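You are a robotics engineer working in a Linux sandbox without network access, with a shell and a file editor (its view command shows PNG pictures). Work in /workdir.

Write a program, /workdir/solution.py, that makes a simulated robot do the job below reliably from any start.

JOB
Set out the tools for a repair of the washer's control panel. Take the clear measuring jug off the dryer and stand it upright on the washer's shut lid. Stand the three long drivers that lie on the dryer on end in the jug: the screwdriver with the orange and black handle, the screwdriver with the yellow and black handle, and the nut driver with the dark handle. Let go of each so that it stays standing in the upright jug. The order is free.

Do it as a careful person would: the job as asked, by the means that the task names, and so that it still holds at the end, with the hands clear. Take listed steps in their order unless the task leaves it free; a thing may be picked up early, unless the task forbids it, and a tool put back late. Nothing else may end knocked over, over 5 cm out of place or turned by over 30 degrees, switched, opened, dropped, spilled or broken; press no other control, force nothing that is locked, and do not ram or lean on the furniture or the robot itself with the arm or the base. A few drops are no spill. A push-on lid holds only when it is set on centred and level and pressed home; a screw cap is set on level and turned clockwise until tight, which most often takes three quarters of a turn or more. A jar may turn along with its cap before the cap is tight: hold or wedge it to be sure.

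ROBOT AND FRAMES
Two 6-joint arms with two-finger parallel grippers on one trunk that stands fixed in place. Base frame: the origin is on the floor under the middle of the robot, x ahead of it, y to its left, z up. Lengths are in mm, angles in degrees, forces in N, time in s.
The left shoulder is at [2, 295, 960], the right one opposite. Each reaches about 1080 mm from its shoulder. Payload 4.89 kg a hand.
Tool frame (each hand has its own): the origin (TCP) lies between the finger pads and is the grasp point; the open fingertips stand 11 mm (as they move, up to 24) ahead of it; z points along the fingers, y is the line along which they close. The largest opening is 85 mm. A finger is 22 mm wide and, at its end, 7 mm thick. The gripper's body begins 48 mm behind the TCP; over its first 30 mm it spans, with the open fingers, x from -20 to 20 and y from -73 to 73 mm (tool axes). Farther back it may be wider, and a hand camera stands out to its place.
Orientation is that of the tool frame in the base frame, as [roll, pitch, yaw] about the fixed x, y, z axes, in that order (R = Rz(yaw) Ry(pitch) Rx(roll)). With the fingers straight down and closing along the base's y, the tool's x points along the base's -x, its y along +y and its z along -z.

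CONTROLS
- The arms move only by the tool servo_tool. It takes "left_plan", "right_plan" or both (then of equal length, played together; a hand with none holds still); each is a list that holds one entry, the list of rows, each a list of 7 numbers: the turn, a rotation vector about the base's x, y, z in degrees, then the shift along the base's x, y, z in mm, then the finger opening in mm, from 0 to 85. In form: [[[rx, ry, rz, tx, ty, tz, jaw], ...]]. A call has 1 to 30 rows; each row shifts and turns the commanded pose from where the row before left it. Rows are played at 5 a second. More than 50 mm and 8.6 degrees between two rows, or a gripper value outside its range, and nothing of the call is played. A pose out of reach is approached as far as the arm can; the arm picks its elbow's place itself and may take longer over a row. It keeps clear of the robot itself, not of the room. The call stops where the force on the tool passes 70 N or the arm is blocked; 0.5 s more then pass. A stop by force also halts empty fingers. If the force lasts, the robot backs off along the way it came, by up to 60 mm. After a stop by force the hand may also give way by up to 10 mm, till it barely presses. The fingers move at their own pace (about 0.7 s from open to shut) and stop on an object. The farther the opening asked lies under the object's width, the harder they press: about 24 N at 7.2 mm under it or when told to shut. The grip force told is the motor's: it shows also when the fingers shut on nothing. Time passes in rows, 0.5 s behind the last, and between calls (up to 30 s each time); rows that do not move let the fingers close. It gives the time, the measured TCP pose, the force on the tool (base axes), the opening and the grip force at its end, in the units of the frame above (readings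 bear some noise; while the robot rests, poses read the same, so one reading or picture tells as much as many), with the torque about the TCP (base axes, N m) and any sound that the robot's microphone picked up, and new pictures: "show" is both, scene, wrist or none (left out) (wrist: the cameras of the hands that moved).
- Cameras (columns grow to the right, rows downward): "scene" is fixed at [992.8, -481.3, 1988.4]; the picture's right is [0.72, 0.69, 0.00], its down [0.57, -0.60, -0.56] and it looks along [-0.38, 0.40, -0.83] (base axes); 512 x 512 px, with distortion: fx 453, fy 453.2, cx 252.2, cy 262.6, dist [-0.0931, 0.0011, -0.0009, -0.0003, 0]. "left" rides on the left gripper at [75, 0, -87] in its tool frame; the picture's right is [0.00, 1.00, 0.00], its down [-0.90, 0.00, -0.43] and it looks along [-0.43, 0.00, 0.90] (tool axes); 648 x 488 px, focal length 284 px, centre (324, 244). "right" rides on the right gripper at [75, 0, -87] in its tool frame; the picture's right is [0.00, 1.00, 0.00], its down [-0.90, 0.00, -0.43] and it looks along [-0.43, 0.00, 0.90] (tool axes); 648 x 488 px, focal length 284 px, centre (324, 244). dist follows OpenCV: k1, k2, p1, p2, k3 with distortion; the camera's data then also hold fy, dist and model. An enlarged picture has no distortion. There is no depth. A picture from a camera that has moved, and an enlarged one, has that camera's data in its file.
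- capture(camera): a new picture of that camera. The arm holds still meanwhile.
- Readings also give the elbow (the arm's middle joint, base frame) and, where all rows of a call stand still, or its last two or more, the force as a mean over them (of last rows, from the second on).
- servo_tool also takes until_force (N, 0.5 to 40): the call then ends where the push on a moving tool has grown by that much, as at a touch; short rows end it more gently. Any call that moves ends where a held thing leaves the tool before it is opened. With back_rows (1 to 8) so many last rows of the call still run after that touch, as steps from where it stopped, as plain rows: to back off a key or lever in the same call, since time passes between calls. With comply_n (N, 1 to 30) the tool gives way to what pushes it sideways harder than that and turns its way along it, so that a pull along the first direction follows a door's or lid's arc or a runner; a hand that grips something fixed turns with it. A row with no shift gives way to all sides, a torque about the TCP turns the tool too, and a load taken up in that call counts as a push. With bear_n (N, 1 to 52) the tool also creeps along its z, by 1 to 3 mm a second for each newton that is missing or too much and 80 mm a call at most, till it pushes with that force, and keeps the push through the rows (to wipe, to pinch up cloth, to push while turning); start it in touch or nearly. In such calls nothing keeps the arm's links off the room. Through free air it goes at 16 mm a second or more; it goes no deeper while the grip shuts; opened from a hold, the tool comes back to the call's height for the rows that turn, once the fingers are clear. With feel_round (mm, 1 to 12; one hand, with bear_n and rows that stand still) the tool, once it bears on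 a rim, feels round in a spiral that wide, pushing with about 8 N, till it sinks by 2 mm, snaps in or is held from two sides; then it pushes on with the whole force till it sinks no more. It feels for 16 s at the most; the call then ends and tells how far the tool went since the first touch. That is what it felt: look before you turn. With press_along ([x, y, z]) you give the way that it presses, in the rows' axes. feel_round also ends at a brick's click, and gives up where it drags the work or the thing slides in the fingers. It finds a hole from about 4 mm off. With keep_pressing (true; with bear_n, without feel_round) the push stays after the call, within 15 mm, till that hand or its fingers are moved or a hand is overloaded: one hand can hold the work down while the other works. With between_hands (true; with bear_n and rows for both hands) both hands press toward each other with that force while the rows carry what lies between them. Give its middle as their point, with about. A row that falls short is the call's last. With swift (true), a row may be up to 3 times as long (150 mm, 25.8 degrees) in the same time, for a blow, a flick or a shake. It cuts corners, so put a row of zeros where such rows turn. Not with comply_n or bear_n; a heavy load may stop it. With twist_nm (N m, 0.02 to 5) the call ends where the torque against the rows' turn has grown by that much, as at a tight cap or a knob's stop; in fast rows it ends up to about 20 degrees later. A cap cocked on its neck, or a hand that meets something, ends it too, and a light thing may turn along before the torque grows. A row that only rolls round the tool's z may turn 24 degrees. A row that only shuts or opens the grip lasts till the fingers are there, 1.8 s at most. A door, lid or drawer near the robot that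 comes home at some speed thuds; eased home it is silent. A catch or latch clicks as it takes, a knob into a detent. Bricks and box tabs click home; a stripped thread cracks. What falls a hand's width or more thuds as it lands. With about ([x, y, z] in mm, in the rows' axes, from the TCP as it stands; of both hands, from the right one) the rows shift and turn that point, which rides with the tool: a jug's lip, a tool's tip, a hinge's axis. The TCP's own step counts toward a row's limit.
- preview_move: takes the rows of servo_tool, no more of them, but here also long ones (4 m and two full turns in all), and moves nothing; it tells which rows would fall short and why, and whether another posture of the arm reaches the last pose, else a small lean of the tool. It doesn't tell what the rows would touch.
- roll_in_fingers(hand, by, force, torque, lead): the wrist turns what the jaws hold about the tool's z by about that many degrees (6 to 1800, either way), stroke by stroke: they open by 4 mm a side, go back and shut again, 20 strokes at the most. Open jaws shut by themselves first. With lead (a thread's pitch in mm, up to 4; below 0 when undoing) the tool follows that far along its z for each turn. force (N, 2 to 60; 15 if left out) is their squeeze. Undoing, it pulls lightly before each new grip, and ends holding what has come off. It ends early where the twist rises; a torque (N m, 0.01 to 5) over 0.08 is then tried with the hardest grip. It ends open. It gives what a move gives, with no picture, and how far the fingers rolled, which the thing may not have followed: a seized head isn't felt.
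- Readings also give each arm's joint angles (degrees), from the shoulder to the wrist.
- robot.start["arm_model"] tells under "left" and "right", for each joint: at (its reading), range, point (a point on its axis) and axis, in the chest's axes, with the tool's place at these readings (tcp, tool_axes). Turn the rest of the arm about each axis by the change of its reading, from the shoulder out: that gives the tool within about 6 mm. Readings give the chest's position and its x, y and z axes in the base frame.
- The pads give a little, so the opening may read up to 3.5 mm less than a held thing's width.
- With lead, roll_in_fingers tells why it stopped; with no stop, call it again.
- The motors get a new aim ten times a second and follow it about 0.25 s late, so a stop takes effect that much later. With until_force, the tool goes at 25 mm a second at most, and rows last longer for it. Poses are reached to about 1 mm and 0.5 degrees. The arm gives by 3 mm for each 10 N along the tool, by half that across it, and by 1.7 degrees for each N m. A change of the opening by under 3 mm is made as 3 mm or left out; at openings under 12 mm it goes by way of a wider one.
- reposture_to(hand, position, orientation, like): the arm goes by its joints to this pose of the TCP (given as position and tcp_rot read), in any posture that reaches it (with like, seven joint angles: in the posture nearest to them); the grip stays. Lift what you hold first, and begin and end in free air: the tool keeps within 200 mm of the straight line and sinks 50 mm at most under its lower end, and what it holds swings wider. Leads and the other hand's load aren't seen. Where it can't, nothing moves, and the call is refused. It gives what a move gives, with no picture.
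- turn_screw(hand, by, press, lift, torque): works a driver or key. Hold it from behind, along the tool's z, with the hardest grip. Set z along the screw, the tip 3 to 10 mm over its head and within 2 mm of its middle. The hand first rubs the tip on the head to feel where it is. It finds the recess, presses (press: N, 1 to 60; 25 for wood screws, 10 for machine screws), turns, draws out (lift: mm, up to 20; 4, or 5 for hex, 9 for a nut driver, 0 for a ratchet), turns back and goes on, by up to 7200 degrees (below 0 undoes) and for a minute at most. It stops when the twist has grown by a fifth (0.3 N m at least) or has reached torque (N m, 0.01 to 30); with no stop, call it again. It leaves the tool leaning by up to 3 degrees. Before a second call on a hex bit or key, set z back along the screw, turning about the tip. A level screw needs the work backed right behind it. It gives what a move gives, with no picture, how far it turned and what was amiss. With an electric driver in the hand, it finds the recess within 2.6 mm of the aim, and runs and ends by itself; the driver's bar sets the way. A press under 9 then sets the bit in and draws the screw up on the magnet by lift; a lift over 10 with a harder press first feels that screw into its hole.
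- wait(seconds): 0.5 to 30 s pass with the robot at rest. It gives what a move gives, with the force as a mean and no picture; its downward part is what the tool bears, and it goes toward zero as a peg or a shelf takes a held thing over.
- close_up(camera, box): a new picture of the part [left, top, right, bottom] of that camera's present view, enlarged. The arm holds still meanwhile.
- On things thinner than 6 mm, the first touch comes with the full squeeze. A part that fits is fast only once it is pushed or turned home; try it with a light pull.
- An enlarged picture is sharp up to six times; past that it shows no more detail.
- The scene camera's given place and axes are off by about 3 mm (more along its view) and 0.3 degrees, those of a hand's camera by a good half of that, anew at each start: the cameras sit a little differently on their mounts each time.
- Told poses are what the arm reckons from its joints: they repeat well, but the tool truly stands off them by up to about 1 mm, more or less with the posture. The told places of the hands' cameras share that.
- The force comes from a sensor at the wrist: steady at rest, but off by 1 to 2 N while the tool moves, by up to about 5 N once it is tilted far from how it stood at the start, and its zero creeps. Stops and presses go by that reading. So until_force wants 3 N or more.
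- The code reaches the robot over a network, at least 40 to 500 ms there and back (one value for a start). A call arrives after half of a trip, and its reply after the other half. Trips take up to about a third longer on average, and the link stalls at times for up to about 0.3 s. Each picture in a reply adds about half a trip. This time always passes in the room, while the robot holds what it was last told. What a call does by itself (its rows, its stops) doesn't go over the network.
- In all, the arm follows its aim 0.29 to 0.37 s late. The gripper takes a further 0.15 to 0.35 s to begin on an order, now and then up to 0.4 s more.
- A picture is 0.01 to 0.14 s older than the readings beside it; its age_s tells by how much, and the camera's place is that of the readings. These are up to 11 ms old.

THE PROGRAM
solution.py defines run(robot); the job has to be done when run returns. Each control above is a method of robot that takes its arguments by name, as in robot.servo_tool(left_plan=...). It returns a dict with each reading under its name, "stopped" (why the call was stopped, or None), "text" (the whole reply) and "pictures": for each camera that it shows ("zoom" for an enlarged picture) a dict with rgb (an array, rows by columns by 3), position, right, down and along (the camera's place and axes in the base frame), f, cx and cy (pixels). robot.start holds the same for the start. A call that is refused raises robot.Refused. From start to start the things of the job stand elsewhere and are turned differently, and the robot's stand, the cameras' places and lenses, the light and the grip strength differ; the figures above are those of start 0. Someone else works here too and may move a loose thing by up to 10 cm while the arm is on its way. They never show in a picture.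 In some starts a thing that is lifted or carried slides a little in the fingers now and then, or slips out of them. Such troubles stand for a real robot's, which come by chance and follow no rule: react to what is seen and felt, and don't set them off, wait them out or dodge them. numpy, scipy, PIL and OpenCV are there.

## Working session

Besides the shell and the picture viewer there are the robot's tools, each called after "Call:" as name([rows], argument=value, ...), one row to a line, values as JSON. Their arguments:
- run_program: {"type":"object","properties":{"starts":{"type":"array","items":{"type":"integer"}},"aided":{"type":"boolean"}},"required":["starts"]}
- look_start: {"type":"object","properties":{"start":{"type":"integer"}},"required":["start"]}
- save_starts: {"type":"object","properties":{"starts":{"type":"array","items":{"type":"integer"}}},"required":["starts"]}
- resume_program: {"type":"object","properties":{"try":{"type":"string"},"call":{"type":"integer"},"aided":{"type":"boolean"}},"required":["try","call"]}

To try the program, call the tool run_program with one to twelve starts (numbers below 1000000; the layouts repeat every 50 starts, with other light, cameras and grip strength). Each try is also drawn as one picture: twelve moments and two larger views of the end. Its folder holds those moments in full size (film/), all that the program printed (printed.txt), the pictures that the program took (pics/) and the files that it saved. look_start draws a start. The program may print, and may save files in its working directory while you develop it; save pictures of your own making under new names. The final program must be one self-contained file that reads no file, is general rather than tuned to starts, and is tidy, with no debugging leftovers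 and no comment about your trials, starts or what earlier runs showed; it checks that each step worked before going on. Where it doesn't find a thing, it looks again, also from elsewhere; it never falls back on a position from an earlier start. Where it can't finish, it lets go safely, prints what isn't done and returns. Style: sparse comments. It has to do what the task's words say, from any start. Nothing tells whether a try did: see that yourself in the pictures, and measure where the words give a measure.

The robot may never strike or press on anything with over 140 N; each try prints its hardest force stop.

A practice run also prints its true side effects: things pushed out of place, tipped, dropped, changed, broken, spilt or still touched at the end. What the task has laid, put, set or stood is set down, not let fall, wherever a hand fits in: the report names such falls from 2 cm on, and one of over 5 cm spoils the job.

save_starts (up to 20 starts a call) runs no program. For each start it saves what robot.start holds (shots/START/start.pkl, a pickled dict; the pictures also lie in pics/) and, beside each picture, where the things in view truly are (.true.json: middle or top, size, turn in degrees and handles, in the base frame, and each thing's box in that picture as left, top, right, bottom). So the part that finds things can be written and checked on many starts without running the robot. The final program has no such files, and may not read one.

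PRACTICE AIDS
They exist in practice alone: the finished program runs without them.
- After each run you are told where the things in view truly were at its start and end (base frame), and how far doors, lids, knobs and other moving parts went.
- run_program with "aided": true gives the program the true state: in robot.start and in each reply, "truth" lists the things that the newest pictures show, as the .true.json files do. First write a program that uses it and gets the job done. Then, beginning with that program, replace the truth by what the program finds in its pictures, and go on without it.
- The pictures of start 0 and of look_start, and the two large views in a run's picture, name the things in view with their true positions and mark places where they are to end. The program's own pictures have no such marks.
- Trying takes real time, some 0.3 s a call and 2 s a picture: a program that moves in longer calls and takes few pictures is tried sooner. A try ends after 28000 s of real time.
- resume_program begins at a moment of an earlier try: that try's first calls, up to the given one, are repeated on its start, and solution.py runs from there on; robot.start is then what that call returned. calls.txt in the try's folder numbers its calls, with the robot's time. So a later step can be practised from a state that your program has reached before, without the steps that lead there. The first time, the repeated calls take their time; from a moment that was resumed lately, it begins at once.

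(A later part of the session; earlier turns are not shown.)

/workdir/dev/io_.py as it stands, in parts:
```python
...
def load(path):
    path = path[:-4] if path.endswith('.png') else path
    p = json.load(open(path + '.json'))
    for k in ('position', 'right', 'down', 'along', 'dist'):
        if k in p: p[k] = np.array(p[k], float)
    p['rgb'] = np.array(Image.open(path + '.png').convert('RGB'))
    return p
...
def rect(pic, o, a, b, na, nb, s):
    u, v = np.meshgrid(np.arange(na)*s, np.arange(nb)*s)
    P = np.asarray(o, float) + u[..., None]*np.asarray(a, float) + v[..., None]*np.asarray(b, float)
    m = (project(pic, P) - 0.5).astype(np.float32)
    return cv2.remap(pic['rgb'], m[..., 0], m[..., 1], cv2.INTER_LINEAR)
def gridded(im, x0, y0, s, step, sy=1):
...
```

View /tmp/a.png

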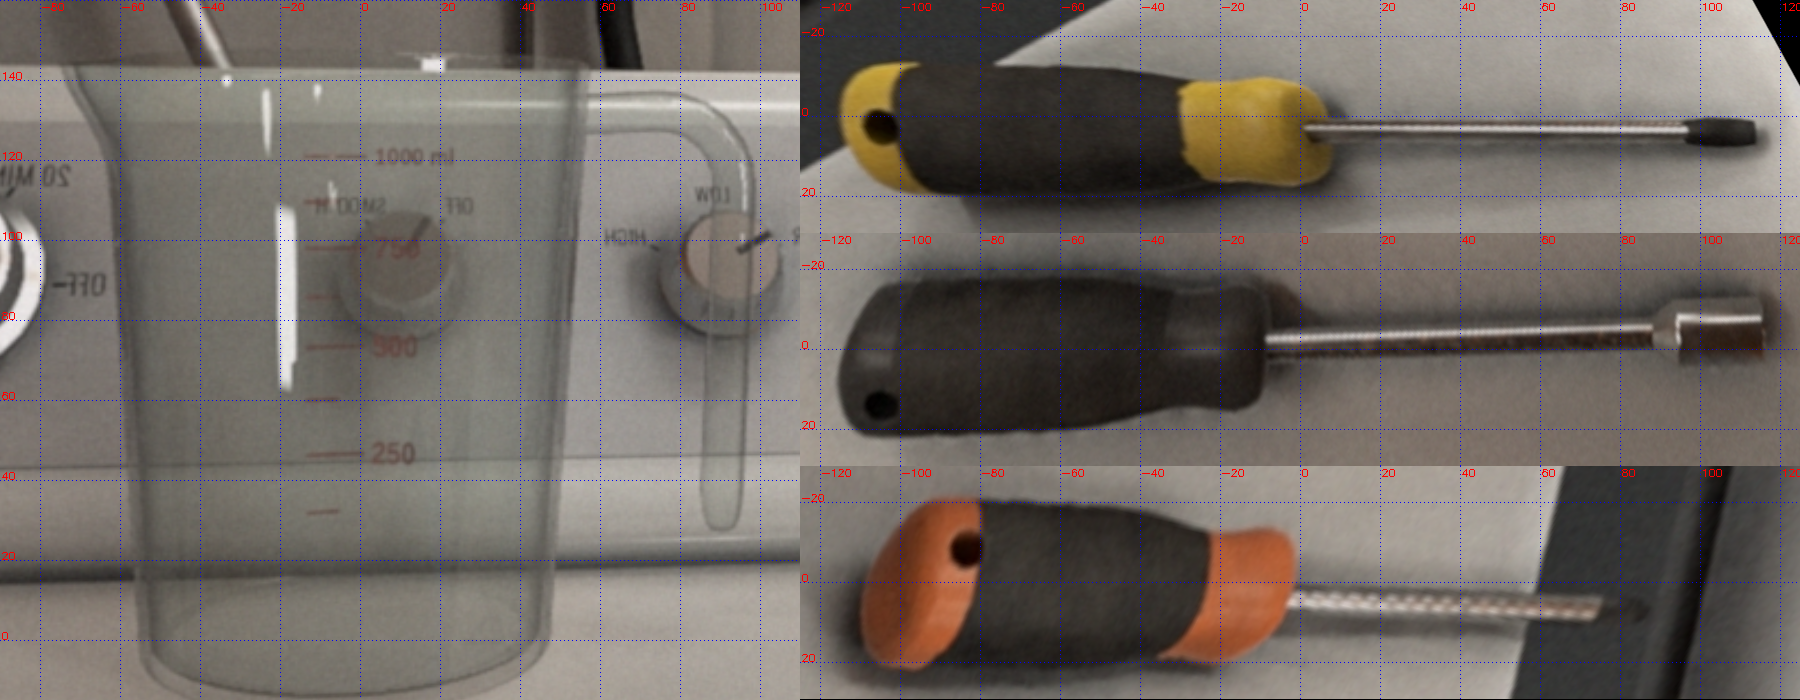

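```bash
cd /workdir/dev; python3 - <<'EOF'
from io_ import *
R='/workdir/runs/003_start0/pics/'
out=[]
for f,z in (('002_right',972),('012_left',972),('012_left',990)):
    p=load(R+f)
    y0=-650 if 'right' in f else -50
    a=rect(p,[350,y0,z],[1,0,0],[0,1,0],560,680,1.3)
    out.append(gridded(a,350,y0,1.3,50))
Image.fromarray(np.hstack(out)).save('/tmp/a.png')
# wall: compare views from several starts on candidate planes
def lid(s):
    t=json.load(open(f'/workdir/shots/{s}/pics/000_scene.true.json'))
    return np.array([x for x in t['things'] if x['name']=='washer lid'][0]['centre'])*[1,1,0]+[0,1,0]
def ncc(a,b):
    m=(a.sum(-1)>0)&(b.sum(-1)>0)
    a=cv2.cvtColor(a,7).astype(float);b=cv2.cvtColor(b,7).astype(float)
    a-=cv2.GaussianBlur(a,(0,0),5);b-=cv2.GaussianBlur(b,(0,0),5)
    return (a*b)[m].sum()/np.sqrt((a*a)[m].sum()*(b*b)[m].sum()+1e-9)
P={s:load(f'/workdir/shots/{s}/pics/000_scene') for s in range(30)}
for name,(z0,z1,x0,x1) in dict(wall=(1050,1400,-200,400),cart=(750,1000,-150,300)).items():
  for y in range(-1600,-1000,25):
    ims=[rect(P[s],lid(s)+[x0,y,z1],[1,0,0],[0,0,-1],(x1-x0)//4,(z1-z0)//4,4) for s in (5,9,10,20,25,26)]
    print(name,y,round(np.mean([ncc(ims[i],ims[j]) for i in range(6) for j in range(i)]),3))
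EOF
```

```text
wall -1600 0.184
wall -1575 0.162
wall -1550 0.138
wall -1525 0.12
wall -1500 0.11
wall -1475 0.1
wall -1450 0.08
wall -1425 0.07
wall -1400 0.066
wall -1375 0.065
wall -1350 0.054
wall -1325 0.044
wall -1300 0.047
wall -1275 0.032
wall -1250 0.027
wall -1225 0.001
wall -1200 -0.014
wall -1175 -0.02
wall -1150 -0.017
wall -1125 -0.025
wall -1100 -0.03
wall -1075 -0.017
wall -1050 -0.004
wall -1025 0.004
cart -1600 0.193
cart -1575 0.204
cart -1550 0.203
cart -1525 0.168
cart -1500 0.135
cart -1475 0.104
cart -1450 0.08
cart -1425 0.031
cart -1400 0.082
cart -1375 0.114
cart -1350 0.086
cart -1325 0.08
cart -1300 0.084
cart -1275 0.086
cart -1250 0.104
cart -1225 0.121
cart -1200 0.141
cart -1175 0.16
cart -1150 0.199
cart -1125 0.264
cart -1100 0.354
cart -1075 0.379
cart -1050 0.381
cart -1025 0.291
```

View /tmp/a.png

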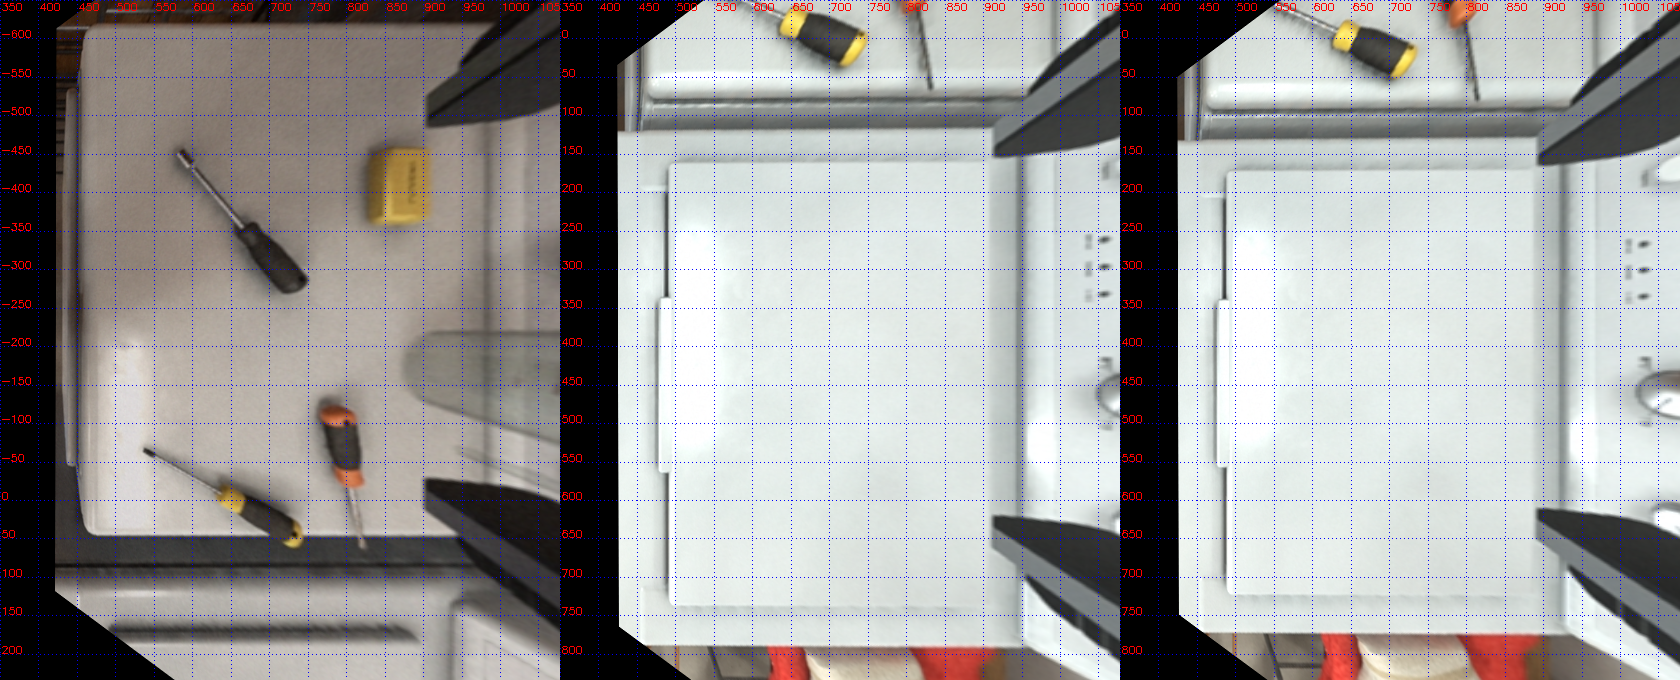

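```bash
cd /workdir/dev; cat >> io_.py <<'EOF'
def lid_true(s):
    t=json.load(open(f'/workdir/shots/{s}/pics/000_scene.true.json'))
    return np.array([x for x in t['things'] if x['name']=='washer lid'][0]['centre'])*[1,1,0]+[0,1,0]
EOF
python3 - <<'EOF'
from io_ import *
P={s:load(f'/workdir/shots/{s}/pics/000_scene') for s in range(30)}
def ncc(a,b):
    m=(a.sum(-1)>0)&(b.sum(-1)>0)
    a=cv2.cvtColor(a,7).astype(float);b=cv2.cvtColor(b,7).astype(float)
    a-=cv2.GaussianBlur(a,(0,0),3);b-=cv2.GaussianBlur(b,(0,0),3)
    return (a*b)[m].sum()/np.sqrt((a*a)[m].sum()*(b*b)[m].sum()+1e-9)
for z in range(700,1150,50):
  r=[]
  for y in range(-1700,-1090,25):
    ims=[rect(P[s],lid_true(s)+[-150,y,z+40],[1,0,0],[0,0,-1],100,20,4) for s in (2,5,9,10,20,25,26,29,21)]
    r.append((round(np.mean([ncc(ims[i],ims[j]) for i in range(9) for j in range(i)]),2),y))
  print(z,sorted(r)[::-1][:3])
out=[]
for s,y in ((25,-1070),(20,-1070),(15,-400),(16,-400)):
    out.append(gridded(rect(P[s],lid_true(s)+[-350,y,1300],[1,0,0],[0,0,-1],450,300,2),-350,1300,2,50,-1))
Image.fromarray(np.vstack([np.hstack(out[:2]),np.hstack(out[2:])])).resize((1500,1000)).save('/tmp/a.png')
EOF
```

```text
700 [(np.float64(0.13), -1600), (np.float64(0.11), -1450), (np.float64(0.11), -1525)]
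750 [(np.float64(0.15), -1450), (np.float64(0.13), -1525), (np.float64(0.12), -1550)]
800 [(np.float64(0.09), -1375), (np.float64(0.08), -1650), (np.float64(0.07), -1400)]
850 [(np.float64(0.16), -1550), (np.float64(0.15), -1575), (np.float64(0.14), -1200)]
900 [(np.float64(0.29), -1125), (np.float64(0.24), -1675), (np.float64(0.23), -1575)]
950 [(np.float64(0.29), -1675), (np.float64(0.27), -1700), (np.float64(0.26), -1125)]
1000 [(np.float64(0.36), -1675), (np.float64(0.27), -1700), (np.float64(0.25), -1650)]
1050 [(np.float64(0.43), -1650), (np.float64(0.37), -1675), (np.float64(0.34), -1700)]
1100 [(np.float64(0.44), -1675), (np.float64(0.36), -1650), (np.float64(0.22), -1550)]
```

View /tmp/a.png

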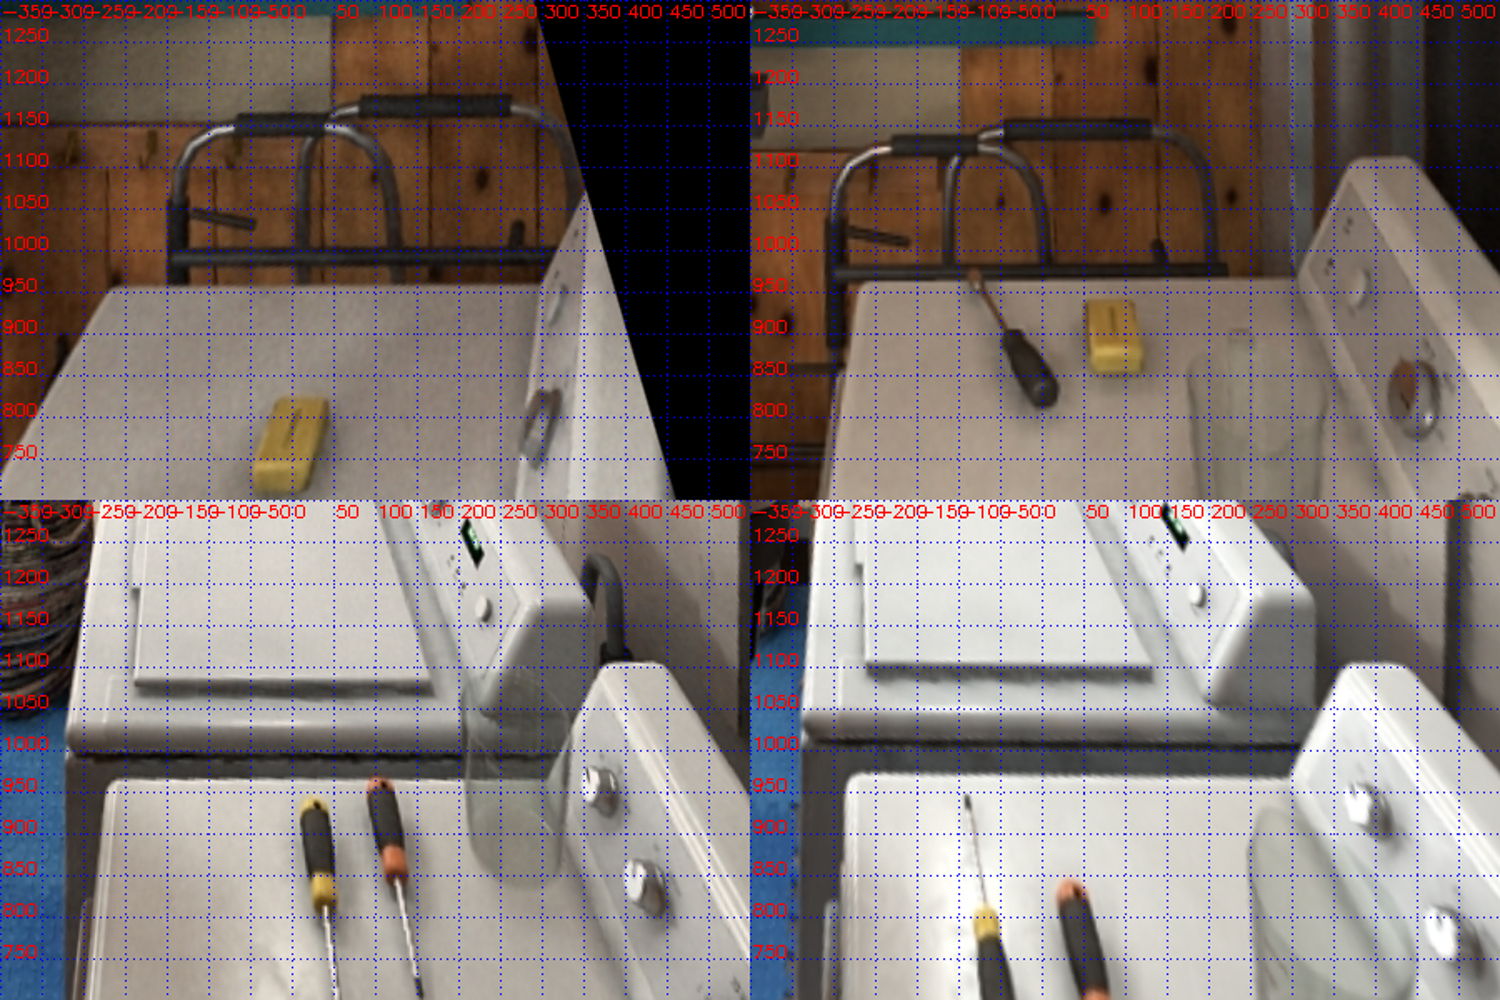

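```bash
cd /workdir/dev; cat > p1_core.py <<'EOF'
"""Stand the measuring jug on the washer's lid, then stand the three long drivers in it."""
from dataclasses import dataclass, replace
from itertools import product

import cv2
import numpy as np
from scipy import ndimage, optimize
from scipy.spatial.transform import Rotation

# Sizes of the things in mm. Plan extents (x0, x1, y0, y1) count from the middle of the lid.
DRYER_Z, WASHER_Z, LID_Z = 972.0, 974.0, 990.0
LID = (-195.0, 205.0, -278.0, 278.0)
DRYER = (-228.0, 292.0, -1070.0, -403.0)
WASHER = (-262.0, 240.0, -340.0, 340.0)
JUG_H, JUG_FOOT, JUG_RIM, JUG_FLOOR, JUG_HANDLE = 145.0, 50.0, 60.0, 4.0, 95.0
LENGTH = {"orange": 204.0, "yellow": 214.0, "dark": 229.0}
HANDLE = {"orange": 100.0, "yellow": 108.0, "dark": 104.0}
NAME = {"orange": "orange screwdriver", "yellow": "yellow screwdriver", "dark": "nut driver"}

UP = np.array([0.0, 0.0, 1.0])
FINGERS_DOWN = np.diag([-1.0, 1.0, -1.0])
ARM_BASE = np.array([60.0, -420.0, 960.0])
UPPER_ARM, FOREARM, WRIST_SIDE, WRIST_LINK, TOOL = 425.0, 392.2, 133.3, 99.7, 242.0
JOINT_LOW = np.array([-100.0, -60.0, 14.0, -55.0, 25.0, -172.0])
JOINT_HIGH = np.array([120.0, 100.0, 150.0, 260.0, 155.0, 172.0])


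class Trouble(Exception):
    """A step that did not work out."""


# ---------------------------------------------------------------- geometry

def unit(v):
    v = np.asarray(v, float)
    return v / np.linalg.norm(v, axis=-1, keepdims=True)


def turn(axis, degrees):
    return Rotation.from_rotvec(unit(axis) * np.radians(degrees)).as_matrix()


def heading(degrees):
    a = np.radians(degrees)
    return np.stack([np.cos(a), np.sin(a), np.zeros_like(a)], -1)


def bearing(v):
    return float(np.degrees(np.arctan2(v[1], v[0])))


def wrap(degrees):
    return (degrees + 180.0) % 360.0 - 180.0


def flat(v):
    return float(np.hypot(v[0], v[1]))


def frame(z, x):
    """Axes with z as given and x as near to the given one as can be."""
    z = unit(z)
    x = unit(x - (x @ z) * z)
    return np.stack([x, np.cross(z, x), z], 1)


def aim(azimuth, pitch):
    """Fingers raised by pitch from straight down towards azimuth, the camera behind them."""
    return turn(UP, azimuth) @ turn([0, 1, 0], -pitch) @ FINGERS_DOWN


def segment_distance(points, a, b):
    t = np.clip((points - a) @ (b - a) / ((b - a) @ (b - a)), 0, 1)
    return np.linalg.norm(points - a - t[..., None] * (b - a), axis=-1)


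@dataclass
class Pose:
    p: np.ndarray
    R: np.ndarray

    def moved(self, shift):
        return Pose(self.p + shift, self.R)

    def backed(self, mm):
        return self.moved(-mm * self.R[:, 2])

    def turned(self, R, about):
        return Pose(about + R @ (self.p - about), R @ self.R)

    def place(self, local):
        return np.asarray(local) @ self.R.T + self.p

    def local(self, points):
        return (np.asarray(points) - self.p) @ self.R


def sample(curve, mm=30.0, degrees=6.5):
    """Poses along curve(0..1), no more than one row apart."""
    probe = [curve(t) for t in np.linspace(0, 1, 7)]
    rows = 0.0
    for a, b in zip(probe, probe[1:]):
        angle = np.degrees(np.arccos(np.clip((np.trace(a.R.T @ b.R) - 1) / 2, -1, 1)))
        rows = max(rows, 6 * np.linalg.norm(b.p - a.p) / mm, 6 * angle / degrees)
    n = int(rows) + 1
    return [curve(k / n) for k in range(1, n + 1)]


def line(a, b, mm=30.0, about=np.zeros(3), spin=0.0):
    """From a to b with the tool's point `about` going straight, and `spin` degrees about the vertical."""
    rest = Rotation.from_matrix(turn(UP, -spin) @ b.R @ a.R.T).as_rotvec()
    start, end = a.place(about), b.place(about)

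    def curve(t):
        R = turn(UP, spin * t) @ Rotation.from_rotvec(rest * t).as_matrix() @ a.R
        return Pose(start + t * (end - start) - R @ about, R)
    return sample(curve, mm)


# ---------------------------------------------------------------- things

@dataclass
class Jug:
    foot: np.ndarray
    yaw: float

    def balls(self):
        ring = heading(np.arange(0, 360, 30.0))
        points = [self.foot + ring * (r - 6) + z * UP for r, z in ((50, 6), (55, 70), (60, 139))]
        points.append(self.foot + heading(self.yaw) * JUG_HANDLE + np.outer([30, 80, 130], UP))
        points = np.concatenate(points)
        return points, np.full(len(points), 6.0)

    def distance(self, points):
        d = points - self.foot
        r, z = np.hypot(d[..., 0], d[..., 1]), d[..., 2]
        wall = JUG_FOOT - 1 + (JUG_RIM - JUG_FOOT) * np.clip(z / JUG_H, 0, 1)
        out = np.hypot(r - wall, np.maximum(z - JUG_H, 0)) - 1.5
        h = heading(self.yaw)
        for (r0, z0), (r1, z1), size in (((60, 132), (JUG_HANDLE, 130), 8), ((JUG_HANDLE, 130), (JUG_HANDLE, 30), 8),
                                         ((-58, 125), (-68, 141), 5)):
            out = np.minimum(out, segment_distance(d, r0 * h + z0 * UP, r1 * h + z1 * UP) - size)
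        return out


@dataclass
class Driver:
    kind: str
    butt: np.ndarray
    axis: np.ndarray

    @classmethod
    def lying(cls, kind, x, y, yaw, top):
        return cls(kind, np.array([x, y, top + 17.5]), unit(heading(yaw) - 0.058 * UP))

    @property
    def tip(self):
        return self.at(LENGTH[self.kind])

    @property
    def yaw(self):
        return bearing(self.axis)

    def at(self, mm):
        return self.butt + np.multiply.outer(mm, self.axis)

    def balls(self):
        handle = np.linspace(16, HANDLE[self.kind] - 13, 5)
        shaft = np.linspace(HANDLE[self.kind] + 4, LENGTH[self.kind] - 4, 14)
        radii = np.r_[16, 16.5, 16, 14, 13, np.full(14, 5.0 if self.kind == "dark" else 3.5)]
        return self.at(np.r_[handle, shaft]), radii

    def distance(self, points):
        handle = segment_distance(points, self.at(16), self.at(HANDLE[self.kind] - 30)) - 16.5
        neck = segment_distance(points, self.at(16), self.at(HANDLE[self.kind] - 12)) - 13
        return np.minimum(np.minimum(handle, neck), segment_distance(points, self.at(16), self.tip) - 4.5)

    def held_by(self, pose):
        return Driver(self.kind, pose.local(self.butt), self.axis @ pose.R)

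    def placed_by(self, pose):
        return Driver(self.kind, pose.place(self.butt), pose.R @ self.axis)


@dataclass
class Clutter:
    """Another low thing on the dryer, as a rounded bar."""
    a: np.ndarray
    b: np.ndarray
    radius: float

    def distance(self, points):
        level = points * [1, 1, 0] + self.a[2] * UP
        beside = segment_distance(level, self.a, self.b) - self.radius
        above = points[..., 2] - (DRYER_Z + 31)
        return np.hypot(np.maximum(beside, 0), np.maximum(above, 0)) + np.minimum(np.maximum(beside, above), 0)


@dataclass
class Machines:
    lid: np.ndarray

    def inside(self, points, extent):
        """How far points lie within a plan extent; negative outside."""
        x, y = points[..., 0] - self.lid[0], points[..., 1] - self.lid[1]
        return np.minimum(np.minimum(x - extent[0], extent[1] - x), np.minimum(y - extent[2], extent[3] - y))

    def top(self, points):
        return np.where(self.inside(points, LID) > 0, LID_Z, DRYER_Z)

    def distance(self, points):
        x, y, z = points[..., 0] - self.lid[0], points[..., 1] - self.lid[1], points[..., 2]
        lid = np.hypot(np.minimum(self.inside(points, LID), 0), np.maximum(z - LID_Z, 0))
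        foot = np.where(y > WASHER[2] - 30, WASHER[1], DRYER[1])
        knobs = np.clip((z - DRYER_Z - 25) * 0.8, 0, 26)
        panel = np.maximum(0.9 * (foot - x) + 0.43 * (z - DRYER_Z) - knobs, z - 1135)
        walls = np.minimum(y - DRYER[2] + 380, DRYER[1] + 130 - x)
        return np.minimum(np.minimum(z - DRYER_Z, lid), np.minimum(panel, walls))


def hand_balls(jaw):
    """Balls that cover the hand and its camera, in the tool frame."""
    w, end = jaw / 2, fingertip(jaw)
    balls = [(0, 0, -100, 42), (0, 0, -140, 42), (0, 0, -190, 46), (0, 0, -TOOL, 60), (80, 0, -98, 28), (52, 0, -115, 22)]
    for s in (-1, 1):
        balls += [(x, s * (w + 4), end - back, 4.5) for x in (-7, 7) for back in (4.5, 15, 26, 36)]
        balls += [(0, s * (w + 13), end - 48, 14), (0, s * (w + 17), -55, 17), (0, s * 46, -80, 21), (0, s * 18, -68, 22)]
    balls = np.array(balls, float)
    return balls[:, :3], balls[:, 3]


def fingertip(jaw):
    return 24.0 - 13.0 * (jaw / 85.0) ** 2.4


def clearance(poses, balls, obstacles):
    """The least gap between balls that ride with the tool and any obstacle."""
    points = np.einsum("nij,kj->nki", np.array([q.R for q in poses]), balls[0]) + np.array([q.p for q in poses])[:, None]
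    return min([float((o.distance(points) - balls[1]).min()) for o in obstacles], default=np.inf)


# ---------------------------------------------------------------- arms

class Arm:
    def __init__(self, robot, side, readings):
        self.robot, self.side, self.readings = robot, side, readings
        self.mirror = np.array([1.0, 1.0 if side == "right" else -1.0, 1.0])
        self.base = ARM_BASE * self.mirror
        self.jaw = 85.0

    @property
    def pose(self):
        angles = self.readings[self.side + "_tcp_rot"]
        return Pose(np.array(self.readings[self.side + "_position"], float),
                    Rotation.from_euler("xyz", angles, degrees=True).as_matrix())

    @property
    def width(self):
        return float(self.readings[self.side + "_grip_width"])

    @property
    def force(self):
        return np.array(self.readings[self.side + "_force"], float)

    def solve(self, poses):
        """Joint angles in the elbow-up posture (NaN out of reach), and points along the wrist and forearm."""
        R = np.array([q.R for q in poses])
        x, z = R[:, :, 0] * self.mirror, R[:, :, 2] * self.mirror
        w = np.array([q.p for q in poses]) * self.mirror - TOOL * z - ARM_BASE
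        with np.errstate(invalid="ignore"):
            pan = np.degrees(np.arctan2(w[:, 1], w[:, 0]) - np.arcsin(WRIST_SIDE / (np.hypot(w[:, 0], w[:, 1]))))
            out, side = heading(pan), heading(pan + 90)
            link = unit(np.cross(side, z))
            wrist = w + WRIST_LINK * link
            u, v = (wrist * out).sum(1), wrist[:, 2]
            elbow = np.arccos((u * u + v * v - UPPER_ARM ** 2 - FOREARM ** 2) / (2 * UPPER_ARM * FOREARM))
            lift = np.arctan2(u, v) - np.arctan2(FOREARM * np.sin(elbow), UPPER_ARM + FOREARM * np.cos(elbow))
            bend = lift + elbow + np.arctan2(-link[:, 2], -(link * out).sum(1))
            swing = np.arccos((z * side).sum(1))
            roll = np.arctan2((np.cross(link, x) * z).sum(1), (link * x).sum(1))
        joint = UPPER_ARM * (np.sin(lift)[:, None] * out + np.cos(lift)[:, None] * UP)
        end = wrist - WRIST_SIDE * side
        links = np.stack([wrist, end, (wrist + end) / 2, 0.75 * end + 0.25 * joint, (end + joint) / 2], 1)
        return np.c_[pan, np.degrees(np.c_[lift, elbow, bend, swing, roll])], (links + ARM_BASE) * self.mirror

    def forward(self, joints):
        pan, lift, elbow, bend, swing, roll = joints
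        out, side = heading(pan), heading(pan + 90)
        up = [turn(side, a) @ UP for a in (lift, lift + elbow)]
        link = turn(side, lift + elbow - bend) @ -out
        z = turn(link, swing) @ side
        p = UPPER_ARM * up[0] + FOREARM * up[1] + WRIST_SIDE * side - WRIST_LINK * link + TOOL * z + ARM_BASE
        return Pose(p * self.mirror, frame(z * self.mirror, turn(z, roll) @ link * self.mirror))

    def slack(self, poses, obstacles=()):
        """Degrees to the nearest joint limit along a path; negative where the arm can't follow it."""
        joints, links = self.solve(poses)
        if np.isnan(joints).any() or np.abs(np.diff(joints[:, 5])).max(initial=0) > 170:
            return -1.0
        if any(o.distance(links).min() < 70 for o in obstacles):
            return -1.0
        return float(np.minimum(joints - JOINT_LOW, JOINT_HIGH - joints).min())

    def sweep(self, a, b):
        """From a to b by even turns of the joints."""
        qa, qb = self.solve([a, b])[0]
        return sample(lambda t: self.forward(qa + t * (qb - qa)), 42.0, 7.5)

    def play(self, path, jaw=None, **options):
        """Follows the path; returns why it was stopped, or None."""
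        self.jaw = self.jaw if jaw is None else float(jaw)
        rows = [[*np.degrees(Rotation.from_matrix(b.R @ a.R.T).as_rotvec()), *(b.p - a.p), self.jaw]
                for a, b in zip([self.pose] + path, path)]
        for part in np.array_split(np.round(rows, 3), (len(rows) + 29) // 30):
            reply = self.robot.servo_tool(**{self.side + "_plan": [part.tolist()]}, **options)
            self.readings.update(reply)
            if reply["stopped"]:
                return reply["stopped"]
        return None

    def grip(self, jaw, rows=3):
        self.jaw = float(jaw)
        self.readings.update(self.robot.servo_tool(**{self.side + "_plan": [[[0] * 6 + [self.jaw]] * rows]}))
EOF
cat > t1.py <<'EOF'
exec(open('p1_core.py').read())
import pickle,time
np.set_printoptions(suppress=True,precision=1)
d = pickle.load(open('/workdir/shots/0/start.pkl', 'rb'))
for side in ('right','left'):
    a=Arm(None,side,d); q,l=a.solve([a.pose]); print(q,l, d[side+'_joint angles'])
    q2=q[0]+[10,20,-5,30,20,60]; P=a.forward(q2); print(a.solve([P])[0],q2)
EOF
python3 t1.py
```

```text
[[ 17.8 -15.4  78.1  62.7  90.   17.8]] [[[ 243.6 -220.9 1549.6]
  [ 284.4 -347.8 1549.6]
  [ 264.  -284.4 1549.6]
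  [ 201.5 -374.5 1504.6]
  [ 118.5 -401.2 1459.7]]] [17.7, -15.4, 0.0, 78.1, 62.6, 90.0, 17.7]
[[ 27.8   4.6  73.1  92.7 110.   77.8]] [ 27.8   4.6  73.1  92.7 110.   77.8]
[[25.2 -7.1 71.7 64.7 90.  25.2]] [[[ 276.2  171.2 1549.9]
  [ 332.9  291.8 1549.9]
  [ 304.6  231.5 1549.9]
  [ 252.7  329.5 1507.9]
  [ 172.6  367.1 1465.8]]] [25.0, -7.2, 0.0, 71.7, 64.6, 90.0, 25.0]
[[ 35.2  12.9  66.7  94.7 110.   85.2]] [ 35.2  12.9  66.7  94.7 110.   85.2]
```

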